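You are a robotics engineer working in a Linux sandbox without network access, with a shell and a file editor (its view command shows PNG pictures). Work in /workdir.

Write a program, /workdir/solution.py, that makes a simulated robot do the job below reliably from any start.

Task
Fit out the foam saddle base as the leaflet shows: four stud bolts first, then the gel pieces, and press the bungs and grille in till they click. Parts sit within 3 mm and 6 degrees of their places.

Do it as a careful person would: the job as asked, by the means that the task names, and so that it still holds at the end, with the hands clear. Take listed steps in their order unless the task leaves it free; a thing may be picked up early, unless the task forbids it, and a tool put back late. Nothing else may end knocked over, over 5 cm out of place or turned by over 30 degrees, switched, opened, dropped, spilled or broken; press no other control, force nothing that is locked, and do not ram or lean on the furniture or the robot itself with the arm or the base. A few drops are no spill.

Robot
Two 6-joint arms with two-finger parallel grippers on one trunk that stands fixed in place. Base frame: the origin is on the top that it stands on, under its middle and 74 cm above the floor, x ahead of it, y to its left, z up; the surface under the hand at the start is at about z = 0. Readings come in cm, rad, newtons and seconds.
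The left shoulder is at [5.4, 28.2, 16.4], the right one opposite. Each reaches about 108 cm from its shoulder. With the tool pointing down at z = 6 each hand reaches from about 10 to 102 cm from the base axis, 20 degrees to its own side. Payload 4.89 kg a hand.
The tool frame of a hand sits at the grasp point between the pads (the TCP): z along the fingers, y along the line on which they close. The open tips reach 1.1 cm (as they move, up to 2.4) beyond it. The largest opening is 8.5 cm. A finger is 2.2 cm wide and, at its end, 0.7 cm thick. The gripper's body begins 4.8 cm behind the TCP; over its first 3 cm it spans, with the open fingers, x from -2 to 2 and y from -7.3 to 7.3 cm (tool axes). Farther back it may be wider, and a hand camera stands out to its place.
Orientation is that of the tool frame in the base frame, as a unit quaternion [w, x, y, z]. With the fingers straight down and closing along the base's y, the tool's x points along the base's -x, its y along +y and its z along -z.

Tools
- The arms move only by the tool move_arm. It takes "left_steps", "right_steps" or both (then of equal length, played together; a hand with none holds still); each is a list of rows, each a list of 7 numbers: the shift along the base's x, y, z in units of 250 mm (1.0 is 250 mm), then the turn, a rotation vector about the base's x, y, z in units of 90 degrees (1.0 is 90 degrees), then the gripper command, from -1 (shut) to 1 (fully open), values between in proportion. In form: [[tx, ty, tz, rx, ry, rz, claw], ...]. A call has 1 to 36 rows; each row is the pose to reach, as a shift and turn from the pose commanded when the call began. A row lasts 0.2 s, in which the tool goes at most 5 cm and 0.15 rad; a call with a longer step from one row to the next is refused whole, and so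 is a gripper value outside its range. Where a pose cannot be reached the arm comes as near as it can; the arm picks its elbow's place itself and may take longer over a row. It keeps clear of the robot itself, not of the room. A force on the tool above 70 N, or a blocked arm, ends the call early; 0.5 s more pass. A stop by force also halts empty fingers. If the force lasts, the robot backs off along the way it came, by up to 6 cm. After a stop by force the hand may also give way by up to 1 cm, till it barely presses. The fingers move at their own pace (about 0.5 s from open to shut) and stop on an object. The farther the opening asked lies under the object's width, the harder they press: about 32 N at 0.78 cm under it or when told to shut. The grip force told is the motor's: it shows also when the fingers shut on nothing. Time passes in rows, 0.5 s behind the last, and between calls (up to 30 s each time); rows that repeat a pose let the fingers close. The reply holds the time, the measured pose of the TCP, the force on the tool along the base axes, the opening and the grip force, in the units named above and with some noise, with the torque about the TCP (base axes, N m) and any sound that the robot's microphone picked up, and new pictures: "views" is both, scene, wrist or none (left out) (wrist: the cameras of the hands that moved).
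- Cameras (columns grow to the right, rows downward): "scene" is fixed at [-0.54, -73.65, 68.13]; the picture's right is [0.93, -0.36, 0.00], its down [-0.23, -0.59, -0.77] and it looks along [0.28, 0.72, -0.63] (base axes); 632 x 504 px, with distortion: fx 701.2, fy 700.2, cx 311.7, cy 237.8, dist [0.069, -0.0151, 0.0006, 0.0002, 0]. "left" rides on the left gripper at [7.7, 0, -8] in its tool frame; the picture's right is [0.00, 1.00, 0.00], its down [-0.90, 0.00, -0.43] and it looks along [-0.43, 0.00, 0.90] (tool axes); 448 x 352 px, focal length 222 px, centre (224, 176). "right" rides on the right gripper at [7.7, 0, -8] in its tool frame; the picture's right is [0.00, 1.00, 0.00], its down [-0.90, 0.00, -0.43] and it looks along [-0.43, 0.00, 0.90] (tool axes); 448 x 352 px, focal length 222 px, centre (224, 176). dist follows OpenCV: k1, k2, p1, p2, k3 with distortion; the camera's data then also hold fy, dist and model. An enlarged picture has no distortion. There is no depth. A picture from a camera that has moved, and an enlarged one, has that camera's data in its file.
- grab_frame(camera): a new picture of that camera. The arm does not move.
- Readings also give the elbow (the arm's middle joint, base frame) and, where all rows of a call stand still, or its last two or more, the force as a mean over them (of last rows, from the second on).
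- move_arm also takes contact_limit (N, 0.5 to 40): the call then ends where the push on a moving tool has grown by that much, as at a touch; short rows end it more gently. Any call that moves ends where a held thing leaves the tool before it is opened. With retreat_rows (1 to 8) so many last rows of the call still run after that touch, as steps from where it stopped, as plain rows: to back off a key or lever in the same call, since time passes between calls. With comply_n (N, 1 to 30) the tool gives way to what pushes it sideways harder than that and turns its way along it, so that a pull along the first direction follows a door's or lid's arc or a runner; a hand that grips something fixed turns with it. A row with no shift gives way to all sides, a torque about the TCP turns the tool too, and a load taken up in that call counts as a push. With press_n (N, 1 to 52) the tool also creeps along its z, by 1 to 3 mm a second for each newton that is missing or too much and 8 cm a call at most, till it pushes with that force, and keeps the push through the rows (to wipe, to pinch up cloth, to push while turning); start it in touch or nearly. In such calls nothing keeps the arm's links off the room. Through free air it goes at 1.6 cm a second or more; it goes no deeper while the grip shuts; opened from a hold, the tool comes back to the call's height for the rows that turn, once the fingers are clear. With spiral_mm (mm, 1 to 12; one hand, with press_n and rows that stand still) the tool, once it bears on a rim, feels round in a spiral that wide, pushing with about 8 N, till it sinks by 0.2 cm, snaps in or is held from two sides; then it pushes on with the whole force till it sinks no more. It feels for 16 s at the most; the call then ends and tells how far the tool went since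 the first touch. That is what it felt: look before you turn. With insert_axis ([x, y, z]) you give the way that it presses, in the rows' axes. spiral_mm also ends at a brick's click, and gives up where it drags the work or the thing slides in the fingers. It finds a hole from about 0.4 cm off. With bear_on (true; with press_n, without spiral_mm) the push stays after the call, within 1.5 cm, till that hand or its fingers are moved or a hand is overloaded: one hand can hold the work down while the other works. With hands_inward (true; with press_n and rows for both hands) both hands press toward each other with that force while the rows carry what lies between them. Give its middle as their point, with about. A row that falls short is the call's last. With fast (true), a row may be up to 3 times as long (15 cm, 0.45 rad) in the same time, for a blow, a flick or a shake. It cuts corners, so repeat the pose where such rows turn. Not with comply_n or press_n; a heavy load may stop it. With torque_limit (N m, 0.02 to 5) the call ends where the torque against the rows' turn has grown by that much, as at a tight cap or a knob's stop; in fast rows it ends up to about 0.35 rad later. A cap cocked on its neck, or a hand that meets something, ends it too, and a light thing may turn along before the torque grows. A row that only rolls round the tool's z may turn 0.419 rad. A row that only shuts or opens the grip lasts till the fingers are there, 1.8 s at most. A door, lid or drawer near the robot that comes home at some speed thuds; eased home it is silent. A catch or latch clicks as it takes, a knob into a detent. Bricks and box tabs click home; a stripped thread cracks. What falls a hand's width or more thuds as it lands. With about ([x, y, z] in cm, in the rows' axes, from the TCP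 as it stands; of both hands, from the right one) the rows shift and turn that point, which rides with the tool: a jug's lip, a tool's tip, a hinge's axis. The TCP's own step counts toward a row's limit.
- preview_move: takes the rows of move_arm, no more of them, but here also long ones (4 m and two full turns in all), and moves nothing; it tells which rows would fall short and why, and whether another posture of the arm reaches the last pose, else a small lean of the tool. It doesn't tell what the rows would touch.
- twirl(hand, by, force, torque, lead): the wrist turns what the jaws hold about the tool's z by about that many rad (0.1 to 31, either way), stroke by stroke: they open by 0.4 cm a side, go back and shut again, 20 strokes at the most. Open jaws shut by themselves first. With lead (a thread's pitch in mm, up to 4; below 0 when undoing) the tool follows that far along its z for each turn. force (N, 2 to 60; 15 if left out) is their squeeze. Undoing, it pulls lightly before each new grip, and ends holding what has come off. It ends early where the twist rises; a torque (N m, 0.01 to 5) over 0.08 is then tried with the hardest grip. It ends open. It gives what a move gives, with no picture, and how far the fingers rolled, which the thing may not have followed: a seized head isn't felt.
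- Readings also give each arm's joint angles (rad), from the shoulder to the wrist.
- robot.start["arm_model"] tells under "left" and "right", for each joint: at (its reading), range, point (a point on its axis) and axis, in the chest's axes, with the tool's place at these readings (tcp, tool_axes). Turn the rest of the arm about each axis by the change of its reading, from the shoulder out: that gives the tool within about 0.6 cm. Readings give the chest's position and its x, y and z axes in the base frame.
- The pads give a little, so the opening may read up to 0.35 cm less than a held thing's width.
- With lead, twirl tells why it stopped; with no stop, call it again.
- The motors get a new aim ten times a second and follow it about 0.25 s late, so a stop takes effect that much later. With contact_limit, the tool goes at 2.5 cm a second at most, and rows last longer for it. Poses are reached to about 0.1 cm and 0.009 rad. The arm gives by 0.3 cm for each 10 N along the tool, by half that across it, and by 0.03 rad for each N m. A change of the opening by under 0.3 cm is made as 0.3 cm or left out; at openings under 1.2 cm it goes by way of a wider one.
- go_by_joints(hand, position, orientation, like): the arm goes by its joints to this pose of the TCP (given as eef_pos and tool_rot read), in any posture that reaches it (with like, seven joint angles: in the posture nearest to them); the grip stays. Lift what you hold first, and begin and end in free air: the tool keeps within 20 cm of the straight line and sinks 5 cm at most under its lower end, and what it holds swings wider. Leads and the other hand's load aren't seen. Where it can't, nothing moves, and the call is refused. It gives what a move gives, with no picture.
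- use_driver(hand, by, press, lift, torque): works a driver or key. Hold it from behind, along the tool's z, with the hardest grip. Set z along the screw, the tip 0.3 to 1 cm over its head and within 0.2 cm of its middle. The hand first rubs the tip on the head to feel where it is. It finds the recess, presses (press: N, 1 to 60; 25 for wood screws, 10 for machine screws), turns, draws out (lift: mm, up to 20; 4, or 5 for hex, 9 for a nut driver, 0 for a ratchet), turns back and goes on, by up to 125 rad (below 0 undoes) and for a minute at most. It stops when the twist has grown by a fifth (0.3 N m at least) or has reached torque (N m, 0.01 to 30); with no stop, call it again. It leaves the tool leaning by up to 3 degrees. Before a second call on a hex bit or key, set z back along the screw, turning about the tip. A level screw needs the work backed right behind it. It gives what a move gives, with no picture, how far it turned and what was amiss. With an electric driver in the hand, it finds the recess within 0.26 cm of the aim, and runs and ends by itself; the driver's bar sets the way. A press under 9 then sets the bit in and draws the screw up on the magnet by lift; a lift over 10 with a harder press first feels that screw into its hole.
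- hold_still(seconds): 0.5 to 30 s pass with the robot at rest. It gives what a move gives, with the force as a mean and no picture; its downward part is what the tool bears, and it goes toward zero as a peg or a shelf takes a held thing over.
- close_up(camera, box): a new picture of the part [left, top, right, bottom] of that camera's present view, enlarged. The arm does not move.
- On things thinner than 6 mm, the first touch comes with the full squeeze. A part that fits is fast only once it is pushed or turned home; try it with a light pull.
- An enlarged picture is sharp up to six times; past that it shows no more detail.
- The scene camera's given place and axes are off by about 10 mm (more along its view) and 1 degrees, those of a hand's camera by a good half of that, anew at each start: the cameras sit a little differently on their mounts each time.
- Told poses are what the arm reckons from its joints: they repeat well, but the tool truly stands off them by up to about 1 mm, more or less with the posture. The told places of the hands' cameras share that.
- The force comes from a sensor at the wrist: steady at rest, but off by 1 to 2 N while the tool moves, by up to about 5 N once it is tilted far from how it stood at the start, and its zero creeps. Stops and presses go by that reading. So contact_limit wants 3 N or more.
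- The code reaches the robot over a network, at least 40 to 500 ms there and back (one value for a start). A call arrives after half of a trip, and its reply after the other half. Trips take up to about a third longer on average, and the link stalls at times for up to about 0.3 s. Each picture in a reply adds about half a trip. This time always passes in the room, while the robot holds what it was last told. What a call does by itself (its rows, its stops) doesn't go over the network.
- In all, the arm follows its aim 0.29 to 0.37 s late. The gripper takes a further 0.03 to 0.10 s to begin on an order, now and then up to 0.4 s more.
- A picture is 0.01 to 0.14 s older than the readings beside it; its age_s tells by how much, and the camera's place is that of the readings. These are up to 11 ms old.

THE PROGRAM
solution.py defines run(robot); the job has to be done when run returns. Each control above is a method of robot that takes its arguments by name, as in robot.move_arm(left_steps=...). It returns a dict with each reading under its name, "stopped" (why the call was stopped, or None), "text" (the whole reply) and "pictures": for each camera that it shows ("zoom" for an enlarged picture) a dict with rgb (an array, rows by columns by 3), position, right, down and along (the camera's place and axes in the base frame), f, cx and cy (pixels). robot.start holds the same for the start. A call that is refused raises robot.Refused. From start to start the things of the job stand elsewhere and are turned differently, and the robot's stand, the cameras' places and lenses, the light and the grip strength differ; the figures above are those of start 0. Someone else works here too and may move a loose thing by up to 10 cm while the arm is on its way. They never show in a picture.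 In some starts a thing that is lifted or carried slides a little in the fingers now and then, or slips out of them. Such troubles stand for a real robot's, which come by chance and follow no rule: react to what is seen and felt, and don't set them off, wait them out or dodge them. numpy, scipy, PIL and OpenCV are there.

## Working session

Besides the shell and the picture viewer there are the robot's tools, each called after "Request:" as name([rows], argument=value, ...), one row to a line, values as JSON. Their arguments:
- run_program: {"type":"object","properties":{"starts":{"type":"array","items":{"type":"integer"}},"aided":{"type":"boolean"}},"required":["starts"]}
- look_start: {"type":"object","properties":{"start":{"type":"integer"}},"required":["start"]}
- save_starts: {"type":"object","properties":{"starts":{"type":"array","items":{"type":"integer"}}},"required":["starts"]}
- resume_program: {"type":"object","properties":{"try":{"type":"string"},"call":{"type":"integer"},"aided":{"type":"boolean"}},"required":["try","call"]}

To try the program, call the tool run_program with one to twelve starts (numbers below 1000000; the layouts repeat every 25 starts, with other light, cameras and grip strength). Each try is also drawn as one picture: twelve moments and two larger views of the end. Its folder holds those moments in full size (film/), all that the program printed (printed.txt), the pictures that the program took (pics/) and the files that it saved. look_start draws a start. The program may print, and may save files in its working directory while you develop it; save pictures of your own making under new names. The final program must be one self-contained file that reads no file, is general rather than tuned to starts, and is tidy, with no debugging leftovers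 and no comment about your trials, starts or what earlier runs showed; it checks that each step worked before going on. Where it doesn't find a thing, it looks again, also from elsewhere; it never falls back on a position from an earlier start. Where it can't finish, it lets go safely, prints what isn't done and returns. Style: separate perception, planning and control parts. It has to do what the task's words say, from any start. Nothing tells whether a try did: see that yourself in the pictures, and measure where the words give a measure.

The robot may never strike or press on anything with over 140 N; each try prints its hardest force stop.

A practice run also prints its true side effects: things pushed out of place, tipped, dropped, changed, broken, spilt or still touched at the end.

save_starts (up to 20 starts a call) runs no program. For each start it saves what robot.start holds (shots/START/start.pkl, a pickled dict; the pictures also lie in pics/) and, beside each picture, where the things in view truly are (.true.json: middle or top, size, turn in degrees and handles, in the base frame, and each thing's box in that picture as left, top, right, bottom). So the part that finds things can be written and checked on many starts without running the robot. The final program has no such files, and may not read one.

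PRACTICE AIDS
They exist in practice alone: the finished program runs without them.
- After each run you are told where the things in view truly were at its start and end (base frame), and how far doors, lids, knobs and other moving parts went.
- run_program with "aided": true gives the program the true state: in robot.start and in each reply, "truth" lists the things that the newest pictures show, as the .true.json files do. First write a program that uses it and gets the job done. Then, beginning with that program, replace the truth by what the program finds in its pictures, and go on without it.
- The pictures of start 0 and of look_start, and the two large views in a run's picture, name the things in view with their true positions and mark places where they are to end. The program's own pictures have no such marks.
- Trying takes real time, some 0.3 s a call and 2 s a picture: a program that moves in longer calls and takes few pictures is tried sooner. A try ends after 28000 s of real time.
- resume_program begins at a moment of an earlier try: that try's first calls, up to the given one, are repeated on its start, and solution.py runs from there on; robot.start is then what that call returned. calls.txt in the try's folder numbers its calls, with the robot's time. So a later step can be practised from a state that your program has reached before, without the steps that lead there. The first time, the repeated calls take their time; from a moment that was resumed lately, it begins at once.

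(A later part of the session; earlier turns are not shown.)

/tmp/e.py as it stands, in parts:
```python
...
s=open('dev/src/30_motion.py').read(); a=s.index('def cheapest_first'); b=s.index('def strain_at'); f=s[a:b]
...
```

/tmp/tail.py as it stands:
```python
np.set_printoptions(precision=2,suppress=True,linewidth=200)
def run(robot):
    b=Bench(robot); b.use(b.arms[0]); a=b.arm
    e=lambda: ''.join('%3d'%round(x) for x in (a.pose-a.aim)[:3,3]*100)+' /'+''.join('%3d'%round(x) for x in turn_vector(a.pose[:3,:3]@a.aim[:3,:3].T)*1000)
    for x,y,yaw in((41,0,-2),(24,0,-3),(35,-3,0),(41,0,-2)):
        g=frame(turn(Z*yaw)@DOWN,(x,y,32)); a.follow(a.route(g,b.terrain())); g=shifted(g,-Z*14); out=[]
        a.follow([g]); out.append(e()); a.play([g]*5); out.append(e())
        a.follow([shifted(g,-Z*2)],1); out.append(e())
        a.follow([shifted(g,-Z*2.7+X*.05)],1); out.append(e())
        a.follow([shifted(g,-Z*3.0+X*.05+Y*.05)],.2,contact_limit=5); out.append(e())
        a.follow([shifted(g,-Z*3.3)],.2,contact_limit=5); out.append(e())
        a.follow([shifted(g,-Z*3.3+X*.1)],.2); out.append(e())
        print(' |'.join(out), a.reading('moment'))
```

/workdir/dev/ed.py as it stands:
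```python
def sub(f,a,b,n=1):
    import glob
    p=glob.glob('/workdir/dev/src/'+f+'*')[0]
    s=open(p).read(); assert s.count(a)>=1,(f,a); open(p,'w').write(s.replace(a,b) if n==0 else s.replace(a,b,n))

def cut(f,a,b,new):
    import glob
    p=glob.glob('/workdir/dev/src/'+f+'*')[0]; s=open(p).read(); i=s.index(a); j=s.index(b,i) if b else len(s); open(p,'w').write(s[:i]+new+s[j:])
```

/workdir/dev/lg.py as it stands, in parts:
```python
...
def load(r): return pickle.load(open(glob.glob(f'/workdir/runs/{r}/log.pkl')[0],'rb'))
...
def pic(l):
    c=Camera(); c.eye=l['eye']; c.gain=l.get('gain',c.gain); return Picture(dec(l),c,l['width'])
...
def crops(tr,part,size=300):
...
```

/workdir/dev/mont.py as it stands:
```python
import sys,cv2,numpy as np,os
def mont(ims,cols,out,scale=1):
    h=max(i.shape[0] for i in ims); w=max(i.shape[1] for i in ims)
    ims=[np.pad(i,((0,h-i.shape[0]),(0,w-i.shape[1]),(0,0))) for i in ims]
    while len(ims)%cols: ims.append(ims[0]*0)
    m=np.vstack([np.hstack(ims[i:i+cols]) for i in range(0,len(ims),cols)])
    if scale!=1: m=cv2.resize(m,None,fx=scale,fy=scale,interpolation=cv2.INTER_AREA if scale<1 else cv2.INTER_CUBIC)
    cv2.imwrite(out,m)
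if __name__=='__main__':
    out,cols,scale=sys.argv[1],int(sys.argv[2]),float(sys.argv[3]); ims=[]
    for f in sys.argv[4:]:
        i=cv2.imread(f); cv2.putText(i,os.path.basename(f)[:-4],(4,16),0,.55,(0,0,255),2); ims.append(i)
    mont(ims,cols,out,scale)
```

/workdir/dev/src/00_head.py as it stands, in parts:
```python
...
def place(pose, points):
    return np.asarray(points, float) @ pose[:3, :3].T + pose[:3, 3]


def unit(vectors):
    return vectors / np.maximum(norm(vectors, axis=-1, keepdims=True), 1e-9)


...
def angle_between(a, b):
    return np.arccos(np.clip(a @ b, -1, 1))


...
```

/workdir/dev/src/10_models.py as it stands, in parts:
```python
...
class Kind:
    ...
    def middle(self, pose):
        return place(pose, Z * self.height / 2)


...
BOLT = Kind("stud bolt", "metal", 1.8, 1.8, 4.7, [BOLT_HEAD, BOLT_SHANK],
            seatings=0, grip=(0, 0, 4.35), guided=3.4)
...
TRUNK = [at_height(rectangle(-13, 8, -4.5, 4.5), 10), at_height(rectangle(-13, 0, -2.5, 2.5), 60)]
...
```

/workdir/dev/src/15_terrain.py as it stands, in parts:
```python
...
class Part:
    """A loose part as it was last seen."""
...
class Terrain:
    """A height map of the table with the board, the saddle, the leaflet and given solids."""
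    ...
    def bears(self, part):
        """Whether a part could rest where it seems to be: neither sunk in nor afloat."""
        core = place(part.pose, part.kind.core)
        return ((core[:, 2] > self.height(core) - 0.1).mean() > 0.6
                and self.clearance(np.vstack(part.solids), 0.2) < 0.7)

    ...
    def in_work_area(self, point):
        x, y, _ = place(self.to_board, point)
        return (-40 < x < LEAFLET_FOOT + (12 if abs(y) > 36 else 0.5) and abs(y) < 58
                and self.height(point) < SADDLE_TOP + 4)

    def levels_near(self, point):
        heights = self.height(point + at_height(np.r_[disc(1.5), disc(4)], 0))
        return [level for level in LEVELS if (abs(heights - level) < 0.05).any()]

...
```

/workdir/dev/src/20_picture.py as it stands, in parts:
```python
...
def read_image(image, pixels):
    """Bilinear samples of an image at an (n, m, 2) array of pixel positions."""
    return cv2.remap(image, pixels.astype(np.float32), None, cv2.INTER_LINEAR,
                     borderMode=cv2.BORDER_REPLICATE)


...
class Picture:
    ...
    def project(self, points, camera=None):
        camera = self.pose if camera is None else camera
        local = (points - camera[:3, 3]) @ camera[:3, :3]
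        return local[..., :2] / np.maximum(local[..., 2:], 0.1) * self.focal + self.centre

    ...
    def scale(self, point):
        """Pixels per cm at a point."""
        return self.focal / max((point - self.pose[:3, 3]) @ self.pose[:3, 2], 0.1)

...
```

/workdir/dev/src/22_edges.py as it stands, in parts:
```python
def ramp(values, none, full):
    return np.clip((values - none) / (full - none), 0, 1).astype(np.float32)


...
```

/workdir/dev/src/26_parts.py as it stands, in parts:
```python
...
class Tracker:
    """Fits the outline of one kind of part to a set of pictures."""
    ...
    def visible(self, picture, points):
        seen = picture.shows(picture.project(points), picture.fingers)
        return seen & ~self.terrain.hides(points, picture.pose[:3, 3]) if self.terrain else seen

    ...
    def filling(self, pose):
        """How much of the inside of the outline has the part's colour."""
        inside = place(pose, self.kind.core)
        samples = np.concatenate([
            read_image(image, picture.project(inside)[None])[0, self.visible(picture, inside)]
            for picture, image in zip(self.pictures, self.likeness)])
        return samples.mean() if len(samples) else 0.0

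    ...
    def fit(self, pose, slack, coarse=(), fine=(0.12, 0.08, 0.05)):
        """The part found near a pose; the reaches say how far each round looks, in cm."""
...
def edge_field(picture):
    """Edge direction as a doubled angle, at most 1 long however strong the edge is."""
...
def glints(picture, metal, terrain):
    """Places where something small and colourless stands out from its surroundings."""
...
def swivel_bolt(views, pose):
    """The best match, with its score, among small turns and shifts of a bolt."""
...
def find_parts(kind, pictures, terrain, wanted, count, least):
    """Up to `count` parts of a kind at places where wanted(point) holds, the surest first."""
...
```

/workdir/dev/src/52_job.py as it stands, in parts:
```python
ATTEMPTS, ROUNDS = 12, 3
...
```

```bash
cd /workdir/dev; cat lg.py; cat spy.py; cat tail_d.py; cat resume.sh; cat build.sh; cat ev.sh; ./ev.sh 032_start208 170 | head -90
```

```text
import sys;sys.path[:0]=['/workdir','/workdir/dev']
from solution import *
from mont import mont
import pickle,time,glob
np.set_printoptions(precision=3,suppress=True,linewidth=170)
KN={k.name:k for k in KINDS}
def load(r): return pickle.load(open(glob.glob(f'/workdir/runs/{r}/log.pkl')[0],'rb'))
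def dec(l):
    return l['data'] if 'rgb' in l['data'] else dict(l['data'],rgb=cv2.imdecode(l['data']['png'],1))
def pic(l):
    c=Camera(); c.eye=l['eye']; c.gain=l.get('gain',c.gain); return Picture(dec(l),c,l['width'])
def raw(l): return np.ascontiguousarray(dec(l)['rgb'][:,:,::-1])
def draw(p,parts,im=None,col=(0,0,255)):
    im=p.rgb[:,:,::-1].astype(np.uint8).copy() if im is None else im
    for q in parts:
        for u in silhouette(p,q.kind.solids,q.pose,.1)[1]: cv2.circle(im,tuple(np.clip(u,-99,999).round().astype(int)),0,col,-1)
    return im
def crops(tr,part,size=300):
    ims=[]
    for e in tr.edges(part.pose,.05,tr.plain):
        p=e.picture; c=p.project(part.middle); r=(max(part.kind.length,part.kind.height)/2+.7)*p.scale(part.middle); k=size/2/r
        if not e.sought: continue
        im=cv2.warpAffine(p.rgb[:,:,::-1].astype(np.uint8),np.array([[k,0,size/2-k*c[0]],[0,k,size/2-k*c[1]]]),(size,size),flags=cv2.INTER_CUBIC)
        for u in silhouette(p,part.kind.solids,part.pose)[1]: cv2.circle(im,tuple(((u-c)*k+size/2).round().astype(int)),0,(0,0,255),-1)
        for u in e.pixels: cv2.circle(im,tuple(((u-c)*k+size/2).round().astype(int)),1,(0,255,0),-1)
        cv2.putText(im,'%.2f'%agreement(part.pose,[e],.6+.008*p.scale(part.middle)),(3,14),0,.5,(0,255,255)); ims.append(im)
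    return ims
NM={'stud bolt':BOLT,'large gel pad':PAD,'slim gel strip':STRIP,'orange bung':BUNG,'vent grille':GRILLE}
import pickle, time
np.set_printoptions(precision=2,suppress=True,linewidth=170)
NM={'stud bolt':BOLT,'large gel pad':PAD,'slim gel strip':STRIP,'orange bung':BUNG,'vent grille':GRILLE}
LOG=[]; TR={}
class Spy:
    def __init__(s,r): s.r=r; s.start=r.start; s.Refused=r.Refused; s.t=0; s.truth=None; s.n=0
    def __getattr__(s,n):
        def f(**k):
            r=getattr(s.r,n)(**k); s.last=r; s.n+=1; s.t=r.get('time_s',s.t); s.truth=r.get('truth') if n=='close_up' else s.truth
            for t in r.get('truth') or []: TR[(t['name'],tuple(t['centre']))]=t
            return r
        return f
_look=Arm.look
def look(a,target,size,tag=None,**k):
    import sys
    p=_look(a,target,size); d=dict(a.robot.last['pictures']['zoom']); d['png']=cv2.imencode('.png',d.pop('rgb'))[1]; p.index=len(LOG)
    LOG.append(dict(tag=tag or sys._getframe(1).f_code.co_name,data=d,eye=a.camera.eye,bias=a.bias,aim=a.aim,gain=a.camera.gain,width=a.width,hand=a.name,target=target,t=a.robot.t,truth=a.robot.last.get('truth'),**k)); return p
Arm.look=look

def _truth(kind,point):
    T=[t for t in (SPY.truth or []) if NM.get(t['name']) is kind]
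    t=min(T,key=lambda t:norm(point-t['centre']),default=None)
    return 'none' if t is None else 'err%s tilt%s'%((point-t['centre']).round(2),t['tilt'])
EV=[]
def ev(*a): EV.append('%6.1f %3d '%(SPY.t,len(LOG)-1)+' '.join(map(str,a)))
def wrap_m(cls,name,after=None,before=None):
    f=getattr(cls,name) if cls else globals()[name]
    def g(*a,**k):
        if before: before(*a,**k)
        try: r=f(*a,**k)
        except Trouble as e:
            if not getattr(e,'told',0): ev('   !!',name,e); e.told=1
            raise
        if after: after(r,*a,**k)
        return r
    if cls: setattr(cls,name,g)
    else: globals()[name]=g
def tilt(p): return int(round(np.degrees(angle_between(p[:3,2],Z))))
def note(**k): LOG[-1].update(k)
wrap_m(Fitter,'fit',before=lambda s:ev('==',s.seat.name))
wrap_m(Bench,'take_stock',lambda r,s,P,w:(note(stock=[p.index for p in P],saddle=s.saddle,fitted=len(s.fitted)),ev('stock',[(p.kind.name[-4:],*p.middle.round().astype(int).tolist(),tilt(p.pose),round(float(p.quality),2)) for p in s.loose if w(p.middle)])))
wrap_m(Bench,'search',lambda r,s,k,P,*a:note(kind=k.name,saddle=s.saddle,fitted=len(s.fitted),found=[(p.pose,p.quality) for p in r]))
wrap_m(Bench,'examine',lambda r,s,*a:ev('  examine',s.arm.name,r.middle.round(1),'tilt',tilt(r.pose),'q%.2f'%r.quality,_truth(r.kind,r.middle)))
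wrap_m(Fitter,'pick',lambda r,s,*a:ev('  pick w%.2f lean%d cost%.2f'%(s.arm.width,np.degrees(lean_of(r.pose)),r.cost),'TURN'*(not r.fitting)))
def _held(r,p,k,hold):
    h=inv(p.tool)@r.pose; note(hold=hold,kind=k.name,pose=r.pose)
    ev('  held q%.2f'%r.quality,place(h,k.grip)-place(hold,k.grip),np.degrees(turn_vector(h[:3,:3]@hold[:3,:3].T)).round(1),_truth(k,r.middle))
wrap_m(None,'fit_held',_held)
wrap_m(Bench,'track_saddle',lambda r,s,*a:note(saddle=s.saddle,fitted=len(s.fitted)))
wrap_m(None,'fit_saddle',lambda r,*a:LOG[-1].setdefault('sq',r[1]))
wrap_m(Fitter,'insert'); wrap_m(Fitter,'press'); wrap_m(Fitter,'set_down',lambda r,s,g:ev('  set down',s.bench.loose[-1].middle.round(1),tilt(s.bench.loose[-1].pose)))
def _seated(r,p,seat,sad):
    note(seat=SEATS.index(seat),saddle=sad); ev('  seated',r,_truth(seat.kind,seat.kind.middle(sad@seat.pose)))
wrap_m(None,'is_seated',_seated)
def _play(r,a,poses,**k):
    txt=a.reply['text']; heard=[l for l in txt.split('\n') if 'heard' in l or 'spiral_mm' in k and not l.startswith(('left','right','chest','time'))]
    if not r or heard: ev('     play','SPIRAL' if 'spiral_mm' in k else k,'dz%.2f'%(a.pose[2,3]-poses[-1][2,3]),'z%.2f'%a.pose[2,3],a.reading('wrist_force').round(),(a.reply['stopped'] or ('' if r else 'short'))[:50],*heard)
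wrap_m(Arm,'play',_play)
PV=[0,0]
def _cf(r,a,way):
    PV[bool(r)]+=1
wrap_m(Arm,'can_follow',_cf)
SNAP={}
def _snap(f,n):
    b=f.bench; ev('  -- call',SPY.n)
    SNAP[SPY.n]=dict(cams=[(0,a.camera.eye.tolist(),a.camera.gain.tolist()) for a in b.arms],arm=b.arms.index(b.arm),saddle=b.saddle.tolist(),fitted=[SEATS.index(s) for s in b.fitted],loose=[(KINDS.index(p.kind),p.pose.tolist(),float(p.quality)) for p in b.loose])
wrap_m(Fitter,'attempt',before=_snap)
_run=run
def run(robot):
    global SPY
    SPY=Spy(robot); t=time.process_time()
    try: _run(SPY)
    finally:
        print('t %.0f cpu %.0f pics %d previews'%(SPY.t,time.process_time()-t,len(LOG)),PV)
        pickle.dump(SNAP,open('snap.pkl','wb')); pickle.dump(LOG,open('log.pkl','wb')); open('events.txt','w').write('\n'.join(EV)+'\n')
def _final(r,b):
    T=SPY.grab_frame(camera='scene').get('truth') or []
    if T: print('tilts',[t['tilt'] for t in T if t['name'] in NM],'clicks',b.clicks)
wrap_m(Bench,'park',lambda r,b:b.empty_seats or _final(r,b))
#!/bin/bash
# resume.sh RUN CALL [more tails]
cd /workdir; python3 -c "
import pickle; s=pickle.load(open('runs/$1/snap.pkl','rb'))[$2]; s['call']=$2; open('dev/state.py','w').write('STATE=%r\n'%s)"
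shift; shift; dev/build.sh dev/spy.py dev/tail_d.py dev/state.py dev/tail_r.py $@
#!/bin/bash
# usage: build.sh [tail.py]
cd /workdir; cat dev/src/*.py $@ > solution.py; python3 -c "import solution"
#!/bin/bash
sed -e "s/{'contact_limit': \([0-9]*\)}/CL/; s/stopped in row/row/; s/(\(left\|right\) hand).*force on the.*//; s/{'press_n': \([0-9]*\)}/P\1/; s/  */ /g; s/\([0-9]\)\. /\1 /g" /workdir/runs/$1/events.txt | cut -c1-${2:-150}
 126.5 23 stock [('bolt', 29, 19, 4, 0, 0.61), ('bolt', 29, 24, 4, 0, 0.6), ('bolt', 21, 22, 4, 0, 0.59), ('bolt', 15, 24, 2, 0, 0.59), (' pad', 16, -11, 1, 3, 0.69), (' 
 126.5 23 == right stud bolt
 126.5 23 -- call 96
 155.8 25 examine right [28.9 18.9 3.5] tilt 0 q0.61 err[-0.06 -0.05 -0.14] tilt0
 164.6 26 pick w1.76 lean0 cost0.00 
 170.7 27 held q0.67 [-0.03 -0.02 -0 ] [0.3 0.3 0 ] err[-0.01 -0.07 -0.08] tilt0
 187.7 29 seated True err[-0.1 -0.1 -0.05] tilt0
 187.7 29 == left stud bolt
 187.7 29 -- call 120
 196.8 31 examine right [21 22.3 3.5] tilt 0 q0.62 err[-0.1 -0.09 -0.05] tilt0
 205.5 32 pick w1.80 lean0 cost0.00 
 207.3 32 !! play the part slipped out of the fingers
 217.9 35 stock [('bolt', 15, 24, 2, 0, 0.64), ('bolt', 29, 24, 4, 0, 0.51), ('bolt', 15, 24, 2, 175, 0.34)]
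 217.9 35 -- call 141
 242.5 37 examine right [28.9 24 3.4] tilt 0 q0.61 err[-0.07 -0.03 -0.17] tilt0
 251.8 38 pick w1.80 lean0 cost0.00 
 259.0 39 held q0.71 [-0.03 -0.01 -0.01] [-1.5 0.4 -0.1] err[-0.05 -0.12 -0.06] tilt2
 275.8 41 seated True err[-0.1 -0.08 -0.04] tilt0
 275.8 41 == front nose stud bolt
 275.8 41 -- call 165
 288.8 43 examine right [14.8 24.5 2.2] tilt 0 q0.69 err[-0.07 -0.03 -0.17] tilt0
 298.9 44 pick w1.80 lean0 cost0.00 
 306.0 45 held q0.87 [-0.08 -0.02 -0.01] [ 0.2 0.2 -0.1] err[-0.17 0.11 -0.15] tilt0
 321.8 47 seated True err[-0.09 -0.19 -0.05] tilt0
 321.8 47 == rear nose stud bolt
 321.8 47 -- call 189
 324.5 48 seated False err[-4.28 -0.2 -0.06] tilt0
 327.4 49 seated False err[-4.26 -0.19 -0.05] tilt0
 333.0 50 seated False err[-4.32 -0.15 -0.05] tilt0
 400.5 64 stock [('bolt', 16, -10, 2, 0, 0.33), (' pad', 21, -28, 2, 9, 0.74), (' pad', 16, -11, 1, 0, 0.71), ('trip', 46, -19, 2, 4, 0.76), ('trip', 38, -25, 2, 0, 0.75)
 400.5 64 -- call 244
 447.7 68 !! examine no stud bolt shows where one was seen
 462.9 71 stock [('bolt', 19, -6, 0, 77, 0.24), (' pad', 16, -11, 1, 13, 0.7)]
 462.9 71 -- call 265
 489.0 73 !! examine no stud bolt shows where one was seen
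 502.3 76 stock [('bolt', 8, -5, 2, 175, 0.23), (' pad', 16, -11, 1, 12, 0.74)]
 502.3 76 -- call 280
 536.0 78 !! examine no stud bolt shows where one was seen
 605.2 92 stock [('bolt', 16, -10, 2, 0, 0.33), (' pad', 16, -11, 1, 0, 0.74), (' pad', 21, -28, 2, 1, 0.7), ('trip', 46, -19, 2, 4, 0.77), ('trip', 38, -25, 2, 1, 0.76),
 605.2 92 -- call 332
 653.9 96 !! examine no stud bolt shows where one was seen
 670.2 99 stock [('bolt', 19, -16, 0, 84, 0.27), (' pad', 16, -11, 1, 10, 0.66)]
 670.2 99 -- call 353
 731.0 103 !! examine no stud bolt shows where one was seen
 745.8 106 stock [('bolt', 19, -6, 2, 80, 0.24), (' pad', 16, -11, 1, 9, 0.76), (' pad', 21, -28, 2, 1, 0.73)]
 745.8 106 -- call 379
 775.9 108 !! examine no stud bolt shows where one was seen
 789.5 111 stock [('bolt', 17, -15, 1, 69, 0.24), (' pad', 16, -11, 1, 13, 0.73)]
 789.5 111 -- call 394
 827.4 113 !! examine no stud bolt shows where one was seen
 897.6 127 stock [('bolt', 21, 32, 1, 101, 0.36), (' pad', 21, -28, 2, 2, 0.75), (' pad', 16, -11, 1, 11, 0.65), ('trip', 38, -25, 2, 2, 0.74), ('trip', 46, -19, 2, 5, 0.
 897.6 127 -- call 446
 964.1 131 examine left [21.1 31.8 1.4] tilt 101 q0.27 err[-0.03 0.08 0.05] tilt101
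 983.5 132 pick w1.80 lean56 cost3.60 
 993.6 133 held q0.59 [-0.02 -0.02 0.02] [-0.5 0.4 0.4] err[-0.1 0.08 0.1 ] tilt44
1010.2 135 seated True err[ 0.08 0.05 -0.05] tilt0
1010.2 135 == left large gel pad
1010.2 135 -- call 482
1019.0 137 examine left [ 20.5 -28.2 2 ] tilt 1 q0.79 err[-0.02 0.05 -0.02] tilt0
1021.9 138 !! pick the part is no longer where it was
1034.8 141 stock [(' pad', 28, -24, 2, 1, 0.66)]
1034.8 141 -- call 507
1043.6 143 examine left [ 27.8 -23.6 2 ] tilt 0 q0.88 err[-0.01 0.04 0.03] tilt0
1051.3 144 pick w5.00 lean0 cost0.00 
1059.1 145 held q0.88 [ 0.04 -0.02 0.02] [ 0.2 0.3 -0.1] err[-0.03 0.13 0.03] tilt0
1072.0 147 seated True err[-0.02 0.06 -0 ] tilt0
1083.6 147 play CL dz0.53 z10.50 [ 1 -1 2.] row 19 
1086.0 147 == right large gel pad
1086.0 147 -- call 535
1092.1 149 examine left [ 15.9 -11.2 1.3] tilt 13 q0.74 err[ 0.01 0.05 -0.05] tilt10
1100.9 150 pick w5.00 lean4 cost0.15 
1112.2 151 held q0.81 [-0.34 -0.01 0.17] [ 0.7 -1.3 -0.4] err[-0.12 0.14 -0.01] tilt12
1125.6 153 seated True err[-0.09 0.13 0 ] tilt0
1137.9 153 play CL dz0.48 z10.45 [ 0 -0 3.] row 20 
1140.3 153 == left slim gel strip
1140.3 153 -- call 564
1147.3 155 examine left [ 37.9 -25.4 2 ] tilt 0 q0.85 err[-0.01 0.06 0.02] tilt0
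1155.3 156 pick w1.93 lean0 cost0.00 
1161.9 157 held q0.89 [-0.02 -0.02 -0 ] [-0 -0.2 -0.2] err[ 0.06 0.04 -0.03] tilt0
1173.7 159 seated True err[-0.06 -0 0 ] tilt0
1180.9 159 play CL dz0.52 z10.49 [0 0 2.] row 20 
1183.2 159 == right slim gel strip
1183.2 159 -- call 591
1190.2 161 examine left [ 46.2 -18.6 2 ] tilt 0 q0.88 err[-0.03 0.08 0.01] tilt0
1198.2 162 pick w1.87 lean0 cost0.01 
1206.5 163 held q0.89 [-0.07 -0.01 -0 ] [-0.5 -0.2 -0.2] err[ 0.04 0.08 -0.04] tilt1
1218.2 165 seated True err[ 0.04 0.04 -0 ] tilt0
1225.3 165 play CL dz0.52 z10.48 [0 1 2.] row 20 
1227.7 165 == front bung
1227.7 165 -- call 618
```

```bash
cd /workdir/dev; cat > t18.py <<'E'
from lg import *
L=load('032_start208')
sad=L[127]['saddle']; 
true=[f for f in L[131]['found']][0][0]
print(true, BOLT.middle(true))
T=Terrain(sad,sad)
print('board coords',place(T.to_board,BOLT.middle(true)),'levels',T.levels_near(BOLT.middle(true)),'bears',T.bears(Part(BOLT,true)))
ims=[]
for idx in ([33,34,35],L[64]['stock'],L[92]['stock'],L[127]['stock'],[128,129],[128,129,130,131]):
    P=[pic(L[i]) for i in idx]
    tr=Tracker(BOLT,P,T)
    views=[(p,edge_field(p),m) for p,m in zip(P,tr.likeness)]
    near=[v for v in views if tr.visible(v[0],place(true,BOLT.core)).any()]
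    g=[s for p,_,m in views for s in glints(p,m,T) if norm((s-BOLT.middle(true))[:2])<3]
    sc,pose=swivel_bolt(near,true)
    f=tr.fit(pose,(0.5,0.5,0.1,.03,.03,0.01))
    t=time.time()
    found=find_parts(BOLT,P,T,lambda p:norm((p-BOLT.middle(true))[:2])<5,1,.1)
    print(idx,'near',len(near),'glints',len(g),{tuple(np.round(s[:2]/3).astype(int).tolist()) for s in g},'score %.2f fitq %.2f fill %.2f'%(sc,f.quality,tr.filling(f.pose)),[(p.middle.round(1),round(p.quality,2),int(np.degrees(angle_between(p.pose[:3,2],Z)))) for p in found],'%.1fs'%(time.time()-t))
    if len(idx) in (3,4): ims+=crops(tr,f)
mont(ims,'/workdir/view/b208.png',4) if 0 else cv2.imwrite('/workdir/view/b208.png',np.vstack([np.hstack((ims+[ims[0]*0]*8)[i:i+4]) for i in (0,4)]))
E
python3 t18.py
```

```text
[[-0.133 -0.7    0.701 19.417]
 [-0.134  0.714  0.687 30.168]
 [-0.982 -0.003 -0.189  1.798]
 [ 0.     0.     0.     1.   ]] [21.065 31.783  1.353]
board coords [-13.756  31.81   -6.143] levels [1.2, 0.0] bears True
[33, 34, 35] near 3 glints 26 {(7, 10), (7, 11), (6, 10), (8, 11)} score 0.30 fitq 0.37 fill 0.84 [(array([21.2, 31.6,  1. ]), np.float64(0.33), 82)] 3.5s
[51, 52, 53, 54, 55, 56, 57, 58, 59, 60, 61, 62, 63, 64] near 2 glints 28 {(7, 10), (8, 10), (6, 10), (7, 11), (8, 11)} score 0.22 fitq 0.31 fill 0.97 [(array([20.7, 31.2,  0.6]), np.float64(0.28), 85)] 6.0s
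[79, 80, 81, 82, 83, 84, 85, 86, 87, 88, 89, 90, 91, 92] near 2 glints 29 {(7, 10), (8, 10), (6, 10), (7, 11), (8, 11)} score 0.23 fitq 0.22 fill 0.83 [(array([20.5, 31.3,  2.5]), np.float64(0.24), 0)] 5.3s
[114, 115, 116, 117, 118, 119, 120, 121, 122, 123, 124, 125, 126, 127] near 2 glints 26 {(7, 10), (8, 10), (6, 10), (7, 11), (8, 11)} score 0.36 fitq 0.33 fill 0.93 [(array([21. , 31.6,  1.3]), np.float64(0.36), 101)] 5.5s
[128, 129] near 2 glints 35 {(7, 10), (7, 11), (8, 11), (6, 11)} score 0.16 fitq 0.29 fill 0.95 [(array([21.1, 31.8,  1.3]), np.float64(0.26), 103)] 2.5s
[128, 129, 130, 131] near 4 glints 69 {(6, 11), (7, 10), (8, 10), (7, 11), (8, 11)} score 0.18 fitq 0.38 fill 0.95 [(array([21.1, 31.8,  1.4]), np.float64(0.27), 100)] 7.0s
```

View /workdir/view/b208.png

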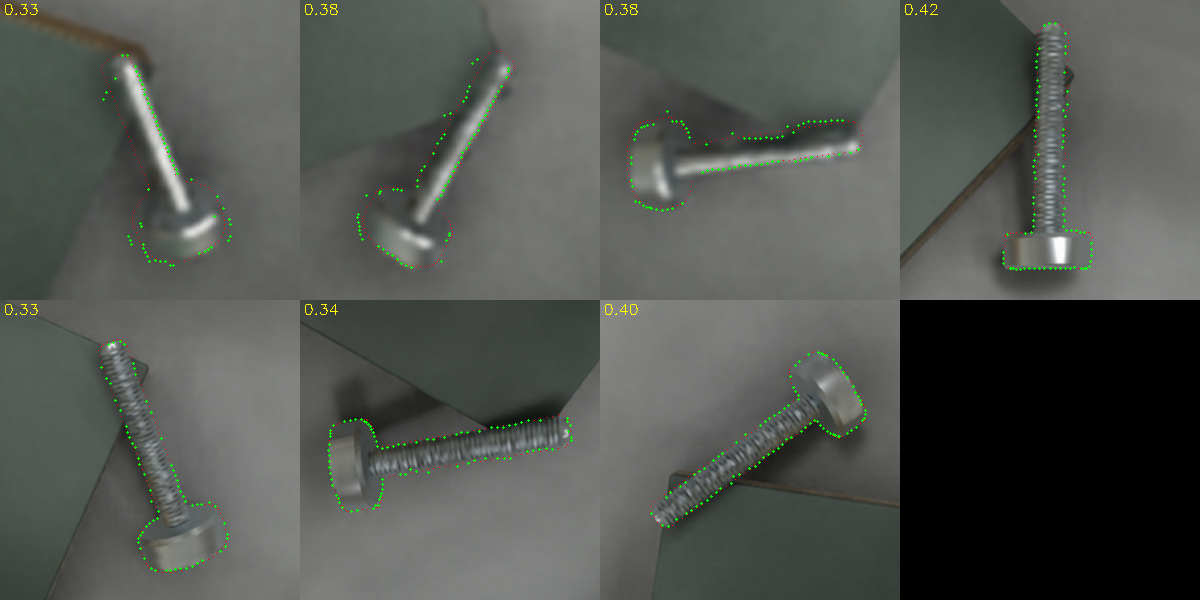

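```bash
cd /workdir/dev; cat > t19.py <<'E'
from lg import *
import os
cases=[]
for r in sorted(glob.glob('/workdir/runs/0[123]*/log.pkl')):
    name=r.split('/')[-2]
    if int(name[:3])<17: continue
    try: L=pickle.load(open(r,'rb'))
    except Exception as e: continue
    i=0
    while i<len(L):
        if L[i]['tag']=='examine':
            j=i
            while j+1<len(L) and L[j+1]['tag']=='examine' and np.allclose(L[j+1]['target'],L[i]['target']): j+=1
            e=L[j]
            if e.get('kind')=='stud bolt' and 'saddle' in e:
                T=[t for t in (e['truth'] or []) if t['name']=='stud bolt' and norm((t['centre']-e['target'])[:2])<3.5]
                if not T or T[0]['tilt']>20: cases.append((name,i,j,T[:1],L[i:j+1]))
            i=j
        i+=1
pickle.dump(cases,open('boltcases.pkl','wb'))
for c in cases: print(c[:3],[(t['centre'],t['tilt']) for t in c[3]],[round(f[1],2) for f in c[4][-1]['found']])
E
time python3 t19.py
```

```text
('017_start13', 58, 59) [([19.2, 23.5, 1.4], 105)] [np.float64(0.5)]
('017_start13', 67, 68) [([45.8, -25.0, 1.8], 81)] [np.float64(0.38)]
('017_start23', 42, 43) [([12.1, 21.0, 0.6], 81)] []
('017_start23', 81, 82) [([12.1, 21.0, 0.6], 81)] [np.float64(0.5)]
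('032_start208', 65, 68) [] []
('032_start208', 72, 73) [] []
('032_start208', 77, 78) [] []
('032_start208', 93, 96) [] []
('032_start208', 100, 103) [] []
('032_start208', 107, 108) [] []
('032_start208', 112, 113) [] []
('032_start208', 128, 131) [([21.1, 31.7, 1.3], 101)] [np.float64(0.27)]
real	0m1.821s
user	0m0.987s
sys	0m0.735s
```

```bash
cd /workdir/dev; cat > t20.py <<'E'
from lg import *
cases=pickle.load(open('boltcases.pkl','rb'))
ims=[]
for name,i,j,T,E in cases:
    sad=E[-1]['saddle']; Te=Terrain(sad,sad); tg=E[0]['target']
    for n in sorted({2,len(E)}):
        P=[pic(e) for e in E[:n]]
        f=find_parts(BOLT,P,Te,lambda p:norm((p-tg)[:2])<3,1,0.05)
        if not f: print(name,i,n,bool(T),'none'); continue
        f=f[0]; tr=Tracker(BOLT,P,Te)
        views=[(p,edge_field(p),m) for p,m in zip(P,tr.likeness)]
        sc,_=swivel_bolt(views,f.pose)
        th=[]
        for p,ed,m in views:
            px=p.project(place(f.pose,np.outer(np.linspace(.3,3.4,20),Z))); d=unit(px[-1]-px[0])
            at=np.clip(px.round().astype(int),0,p.size-1)
            th.append((ed[at[:,1],at[:,0]]*(d@(1,-1j))**2).real.mean())
        print(name,i,n,bool(T),'q%.2f score %.2f tilt %d'%(f.quality,sc,np.degrees(angle_between(f.pose[:3,2],Z))),'thread',np.round(th,2))
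        if n==2: ims+=crops(tr,f,200)[:2]
ims+=[ims[0]*0]*8
cv2.imwrite('/workdir/view/b20.png',np.vstack([np.hstack(ims[i:i+6]) for i in range(0,len(ims)-8,6)]))
E
time python3 t20.py
```

```text
017_start13 58 2 True q0.50 score 0.44 tilt 104 thread [ 0.44 -0.14]
017_start13 67 2 True q0.38 score 0.43 tilt 83 thread [-0.59 -0.82]
017_start23 42 2 True q0.32 score 0.32 tilt 79 thread [0.29 0.05]
017_start23 81 2 True q0.50 score 0.46 tilt 81 thread [ 0.16 -0.56]
032_start208 65 2 False q0.25 score 0.30 tilt 70 thread [-0.32 -0.4 ]
032_start208 65 4 False q0.23 score 0.28 tilt 70 thread [-0.16 -0.25 -0.6  -0.31]
032_start208 72 2 False q0.23 score 0.19 tilt 110 thread [-0.27 -0.54]
032_start208 77 2 False none
032_start208 93 2 False q0.26 score 0.26 tilt 174 thread [-0.23  0.25]
032_start208 93 4 False q0.21 score 0.24 tilt 74 thread [-0.48 -0.23 -0.09 -0.29]
032_start208 100 2 False q0.28 score 0.31 tilt 76 thread [-0.36 -0.41]
032_start208 100 4 False q0.23 score 0.25 tilt 75 thread [-0.38 -0.16 -0.46 -0.27]
032_start208 107 2 False q0.23 score 0.26 tilt 81 thread [-0.34 -0.49]
032_start208 112 2 False q0.21 score 0.24 tilt 103 thread [-0.42 -0.2 ]
032_start208 128 2 True q0.26 score 0.16 tilt 103 thread [0.68 0.28]
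032_start208 128 4 True q0.27 score 0.18 tilt 100 thread [0.69 0.28 0.43 0.48]
real	0m41.704s
user	0m41.548s
sys	0m0.140s
```

View /workdir/view/b20.png

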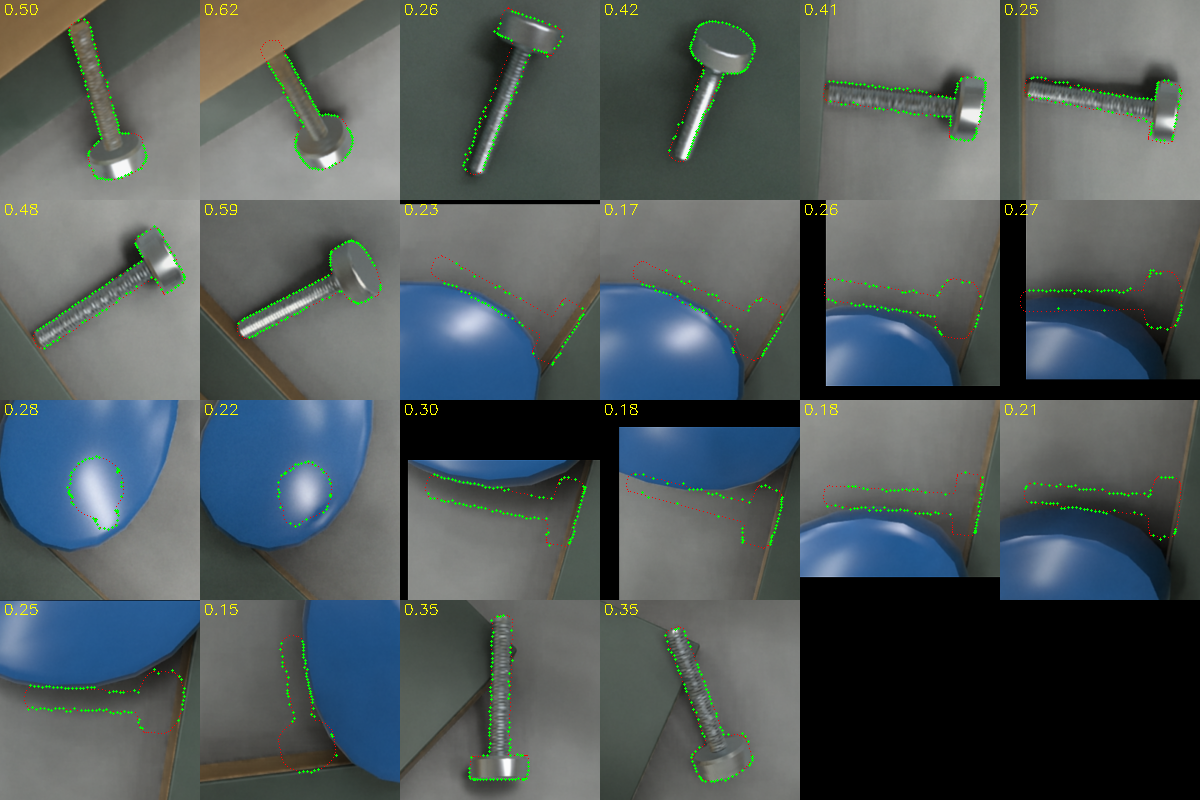

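```bash
cd /workdir/dev; cat > t21.py <<'E'
from lg import *
def gleam(tr,pose):
    out=[]
    axis=place(pose,np.outer(np.linspace(0.4,3.2,8),Z))
    for p in tr.pictures:
        px=p.project(axis); across=unit(px[-1]-px[0])[::-1]*(1,-1)*p.scale(axis[0])
        g=read_image(p.rgb,px[:,None]+np.outer(np.linspace(-.5,.5,21),across)).mean(2)
        ridge=g-np.maximum(np.minimum.accumulate(g,1),np.minimum.accumulate(g[:,::-1],1)[:,::-1])
        v=tr.visible(p,axis)
        if v.any(): out.append(round(float(np.median(ridge.max(1)[v]))))
    return out
def show(tag,P,Te,w,truth,n):
    tr=Tracker(BOLT,P,Te)
    for f in find_parts(BOLT,P,Te,w,n,0.17):
        real=[t for t in truth if norm((t['centre']-f.middle)[:2])<1.5]
        tl=np.degrees(angle_between(f.pose[:3,2],Z))
        if f.quality<.55 or tl>10: print(tag,'REAL%d'%real[0]['tilt'] if real else 'ghost',f.middle.round(),'tilt %d q%.2f'%(tl,f.quality),gleam(tr,f.pose))
for name,i,j,T,E in pickle.load(open('boltcases.pkl','rb')):
    sad=E[-1]['saddle']; tg=E[0]['target']
    show(f'{name} {i}',[pic(e) for e in E[:2]],Terrain(sad,sad),lambda p:norm((p-tg)[:2])<3,T,1)
L=load('032_start208')
for k in (35,64,71,92,99):
    sad=L[k]['saddle'];Te=Terrain(sad,sad); E=[L[i] for i in L[k]['stock']]
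    show(f'far {k}',[pic(e) for e in E],Te,lambda p:Te.in_work_area(p) and p[2]<5,[t for e in E for t in e['truth'] if t['name']=='stud bolt'],6)
E
time python3 t21.py
```

```text
017_start13 58 REAL105 [19. 24.  1.] tilt 104 q0.50 [49, 15]
017_start13 67 REAL81 [ 46. -25.   2.] tilt 83 q0.38 [98, 186]
017_start23 42 REAL81 [12. 21.  1.] tilt 79 q0.32 [30, 41]
017_start23 81 REAL81 [12. 21.  1.] tilt 81 q0.50 [55, 120]
032_start208 65 ghost [17. -8.  1.] tilt 70 q0.25 [3, 4]
032_start208 72 ghost [17. -8.  1.] tilt 110 q0.23 [3, 0]
032_start208 93 ghost [ 17. -10.   2.] tilt 174 q0.26 [65, 70]
032_start208 100 ghost [ 17. -14.   2.] tilt 76 q0.28 [12, 2]
032_start208 107 ghost [17. -8.  1.] tilt 81 q0.23 [5, 0]
032_start208 112 ghost [ 17. -14.   1.] tilt 103 q0.21 [5, 4]
032_start208 128 REAL101 [21. 32.  1.] tilt 103 q0.26 [39, 25]
far 35 REAL0 [29. 24.  4.] tilt 0 q0.51 [109, 10, 9]
far 35 REAL0 [15. 24.  2.] tilt 174 q0.34 [0, 1, 3]
far 35 REAL101 [21. 32.  1.] tilt 82 q0.33 [123, 68, 51]
far 35 ghost [39. 31.  1.] tilt 109 q0.24 [0]
far 35 ghost [36. 31.  1.] tilt 104 q0.22 [0, 0, 0]
far 64 ghost [ 16. -10.   2.] tilt 0 q0.33 [0, 17]
far 64 ghost [54. 18.  4.] tilt 85 q0.33 [4]
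far 64 ghost [ 53. -14.   2.] tilt 0 q0.26 [5]
far 64 ghost [ 19. -16.   1.] tilt 84 q0.30 [0, 0]
far 64 ghost [ 53. -13.   2.] tilt 85 q0.30 [13]
far 64 ghost [  0. -41.   2.] tilt 0 q0.24 [0]
far 71 ghost [ 18. -30.   1.] tilt 100 q0.33 [0, 2]
far 71 ghost [-1. -3.  3.] tilt 175 q0.33 [5]
far 71 ghost [19.  5.  1.] tilt 108 q0.28 [0, 0, 1]
far 71 ghost [-2. -5.  2.] tilt 0 q0.24 [0, 6]
far 71 ghost [-2. -4.  2.] tilt 174 q0.26 [0]
far 71 ghost [7. 4. 2.] tilt 0 q0.21 [0]
far 92 ghost [ 16. -10.   2.] tilt 0 q0.33 [21, 0]
far 92 ghost [54. 23.  4.] tilt 80 q0.33 [14, 3]
far 92 ghost [53. -3.  4.] tilt 77 q0.29 [0, 16, 15]
far 92 ghost [ 19. -15.   1.] tilt 81 q0.28 [0, 0]
far 92 ghost [-1. 42.  2.] tilt 174 q0.28 [0]
far 92 ghost [  1. -40.   2.] tilt 0 q0.24 [0]
far 99 ghost [19. 10.  1.] tilt 107 q0.37 [0, 0]
far 99 ghost [4. 2. 2.] tilt 0 q0.26 [1, 5, 0]
far 99 ghost [7. 1. 3.] tilt 0 q0.23 [1, 0]
far 99 ghost [ 19. -16.   0.] tilt 83 q0.27 [0, 0, 0]
far 99 ghost [ 19. -25.   4.] tilt 0 q0.23 [2, 1]
far 99 ghost [19.  8.  2.] tilt 0 q0.21 [0]
real	3m43.485s
user	3m35.577s
sys	0m0.316s
```

```bash
cd /workdir/dev; python3 - <<'E'
from ed import sub,cut
sub('26','''def find_bolts(tracker''','''def gleam(tracker, pose):
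    """Above 0 if a fallen bolt's shank shows as a thin bright ridge, below if it doesn't."""
    if abs(pose[2, 2]) > 0.9:
        return 0.0
    axis, ridges = place(pose, np.linspace(0.4 * Z, 3.2 * Z, 8)), []
    for picture in tracker.pictures:
        pixels = picture.project(axis)
        across = unit(pixels[-1] - pixels[0])[::-1] * (0.5, -0.5) * picture.scale(axis[0])
        grey = read_image(picture.rgb, pixels[:, None] + np.linspace(-across, across, 21)).mean(2)
        flanks = [np.minimum.accumulate(grey[:, ::way], 1)[:, ::way] for way in (1, -1)]
        heights = (grey - np.maximum(*flanks)).max(1)
        ridges.append(np.median(heights * tracker.visible(picture, axis)))
    return float(0.25 * ramp(max(ridges), 5, 30) - 0.1)


def find_bolts(tracker''')
sub('26','''    parts = []
    for _, pose, near in sorted(guesses, key=lambda guess: -guess[0])[:25]:
''','''    guesses.sort(key=lambda guess: -guess[0] - gleam(tracker, guess[1]))
    parts = []
    for _, pose, near in guesses[:25]:
''')
sub('26','quality=(fit.quality + score) / 2))','quality=(fit.quality + score) / 2 + gleam(tracker, fit.pose)))')
sub('52','ATTEMPTS, ROUNDS = 12, 3','ATTEMPTS, ROUNDS = 20, 3')
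E
./build.sh; python3 t18.py | tail -6; python3 t20.py; cat > t22.py <<'E'
from lg import *
L=load('032_start208')
for k in (35,64,92):
    sad=L[k]['saddle'];Te=Terrain(sad,sad,TRUNK); E=[L[i] for i in L[k]['stock']]; t=time.time()
    print(k,[(f.middle.round(),int(np.degrees(angle_between(f.pose[:3,2],Z))),round(float(f.quality),2)) for f in find_parts(BOLT,[pic(e) for e in E],Te,lambda p:Te.in_work_area(p) and p[2]<5,4,.2)],time.time()-t)
E
python3 t22.py
```

```text
[33, 34, 35] near 3 glints 26 {(7, 10), (7, 11), (6, 10), (8, 11)} score 0.30 fitq 0.37 fill 0.84 [(array([21.2, 31.6,  1. ]), np.float64(0.48), 82)] 3.0s
[51, 52, 53, 54, 55, 56, 57, 58, 59, 60, 61, 62, 63, 64] near 2 glints 28 {(7, 10), (8, 10), (6, 10), (7, 11), (8, 11)} score 0.22 fitq 0.31 fill 0.97 [(array([21.1, 31.9,  0.4]), np.float64(0.42), 77)] 5.2s
[79, 80, 81, 82, 83, 84, 85, 86, 87, 88, 89, 90, 91, 92] near 2 glints 29 {(7, 10), (8, 10), (6, 10), (7, 11), (8, 11)} score 0.23 fitq 0.22 fill 0.83 [(array([20.4, 31.3,  1.5]), np.float64(0.41), 99)] 5.3s
[114, 115, 116, 117, 118, 119, 120, 121, 122, 123, 124, 125, 126, 127] near 2 glints 26 {(7, 10), (8, 10), (6, 10), (7, 11), (8, 11)} score 0.36 fitq 0.33 fill 0.93 [(array([21.3, 31.5,  1.3]), np.float64(0.35), 105)] 5.4s
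[128, 129] near 2 glints 35 {(7, 10), (7, 11), (8, 11), (6, 11)} score 0.16 fitq 0.29 fill 0.95 [(array([21.1, 31.8,  1.3]), np.float64(0.41), 103)] 2.6s
[128, 129, 130, 131] near 4 glints 69 {(6, 11), (7, 10), (8, 10), (7, 11), (8, 11)} score 0.18 fitq 0.38 fill 0.95 [(array([21.1, 31.8,  1.4]), np.float64(0.42), 100)] 6.7s
017_start13 58 2 True q0.65 score 0.44 tilt 104 thread [ 0.44 -0.14]
017_start13 67 2 True q0.53 score 0.43 tilt 83 thread [-0.59 -0.82]
017_start23 42 2 True q0.47 score 0.32 tilt 79 thread [0.29 0.05]
017_start23 81 2 True q0.65 score 0.46 tilt 81 thread [ 0.16 -0.56]
032_start208 65 2 False q0.15 score 0.19 tilt 0 thread [0.45 0.77]
032_start208 65 4 False q0.11 score 0.14 tilt 0 thread [ 0.01  0.21 -0.47 -0.87]
032_start208 72 2 False q0.11 score 0.14 tilt 0 thread [ 0.05 -0.01]
032_start208 77 2 False none
032_start208 93 2 False q0.26 score 0.26 tilt 174 thread [-0.23  0.25]
032_start208 93 4 False q0.08 score 0.12 tilt 0 thread [-0.41 -0.18  0.   -0.  ]
032_start208 100 2 False q0.26 score 0.32 tilt 76 thread [-0.43 -0.55]
032_start208 100 4 False q0.23 score 0.25 tilt 72 thread [-0.45 -0.09 -0.43 -0.28]
032_start208 107 2 False q0.13 score 0.26 tilt 81 thread [-0.34 -0.49]
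032_start208 112 2 False q0.12 score 0.14 tilt 0 thread [-0.21 -0.14]
032_start208 128 2 True q0.41 score 0.16 tilt 103 thread [0.68 0.28]
032_start208 128 4 True q0.42 score 0.18 tilt 100 thread [0.69 0.28 0.43 0.48]
35 [(array([15., 24.,  2.]), 0, 0.64), (array([29., 24.,  4.]), 0, 0.51), (array([21., 32.,  1.]), 82, 0.48), (array([15., 24.,  2.]), 174, 0.34)] 11.418716192245483
64 [(array([21., 32.,  0.]), 77, 0.42), (array([21., 31.,  2.]), 77, 0.38), (array([ 16., -10.,   2.]), 0, 0.33), (array([53., 18.,  4.]), 85, 0.33)] 60.239843130111694
92 [(array([20., 31.,  1.]), 99, 0.41), (array([ 16., -10.,   2.]), 0, 0.33), (array([54., 23.,  4.]), 80, 0.32), (array([53., -3.,  4.]), 77, 0.3)] 69.0085756778717
```

```bash
cd /workdir; cat dev/tail_r.py; dev/ev.sh 032_start206 150 | grep -n -A14 'call 261'; dev/resume.sh 032_start206 261
```

```text
_binit=Bench.__init__
def _init(b,robot):
    robot.n=STATE.get('call',0)
    st=dict(robot.start); st.update(robot.hold_still(seconds=.5)); st['pictures']={n:robot.grab_frame(camera=n)['pictures'][n] for n in ('left','right')}
    robot.start=st; _binit(b,robot)
    for a,c in zip(b.arms,STATE['cams']): _,a.camera.eye,a.camera.gain=map(np.array,c); a.opening=a.width
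    b.arm=b.arms[STATE['arm']]; b.board=b.saddle=np.array(STATE["saddle"]); b.fitted=[SEATS[i] for i in STATE['fitted']]
    b.loose=[Part(KINDS[k],np.array(p),q) for k,p,q in STATE['loose']]
Bench.__init__=_init; Bench.prepare=lambda b:None
38: 402.7 58 -- call 261
39- 402.7 58 !! examine the left arm has no free way
40- 402.7 58 stock []
41- 402.7 58 -- call 363
42- 402.7 58 !! attempt the left arm has no free way
43- 402.7 58 -- call 445
44- 402.7 58 !! attempt the left arm has no free way
45- 402.7 58 -- call 527
46- 402.7 58 !! attempt the left arm has no free way
47- 402.7 58 -- call 609
48- 402.7 58 !! attempt the left arm has no free way
49- 402.7 58 -- call 691
50- 402.7 58 !! attempt the left arm has no free way
51- 402.7 58 -- call 773
52- 402.7 58 !! attempt the left arm has no free way
```

Request:
resume_program(try="032_start206", call=261, aided=true)

```text
start 206: the program ran to its end; ended at 776 s after 267 calls; force stops 0; side effects: none; picture: runs/034_start206/film.png
truly, at the start (base frame, cm): stud bolt middle [23.8, 10.0, 3.6], turned -3.0 degrees; stud bolt middle [24.0, 19.0, 3.6], turned -90.0 degrees; stud bolt middle [29.0, 14.0, 3.6], turned -90.0 degrees; stud bolt middle [29.0, 19.0, 3.6], turned -90.0 degrees; large gel pad middle [22.0, -21.3, 2.0], turned -78.0 degrees; large gel pad middle [22.7, -31.7, 2.0], turned -157.0 degrees; slim gel strip middle [44.2, -24.3, 2.0], turned 163.0 degrees; slim gel strip middle [37.0, -27.0, 2.0], turned -102.0 degrees; orange bung middle [36.5, 12.0, 2.0], turned -90.0 degrees; orange bung middle [39.7, 22.1, 2.0], turned -22.0 degrees; vent grille middle [45.0, 12.0, 2.0], turned -75.0 degrees; gel leaflet middle [63.2, -6.6, 13.3], turned -90.0 degrees; foam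 saddle base middle [36.2, -5.0, 5.2], turned -90.0 degrees; gel work board middle [35.5, -5.0, 2.3], turned -90.0 degrees; yellow cloth middle [37.6, 43.2, 1.8], its own corners [[26.0, 39.4, 0.1], [35.1, 42.7, 0.1], [49.4, 52.6, 0.1], [38.7, 38.6, 5.5]], 21% lying open
truly, at the end (base frame, cm): stud bolt middle [41.8, -5.0, 4.0], turned 63.0 degrees; stud bolt middle [27.6, -10.2, 4.0], turned -124.0 degrees; stud bolt middle [46.0, -5.0, 4.0], turned -37.0 degrees; large gel pad middle [28.7, -10.2, 7.3], turned -90.0 degrees; large gel pad middle [28.6, 0.2, 7.3], turned -90.0 degrees; slim gel strip middle [36.2, -8.7, 7.3], turned -65.0 degrees; slim gel strip middle [36.2, -1.3, 7.3], turned -116.0 degrees; orange bung middle [46.0, -5.0, 7.3], turned 160.0 degrees; vent grille middle [30.9, -5.0, 7.3], turned -90.0 degrees
All parts are fitted.
tilts [0, 0, 0, 0, 0, 0, 0, 0, 0] clicks 3
t 776 cpu 17 pics 45 previews [52, 45]
```

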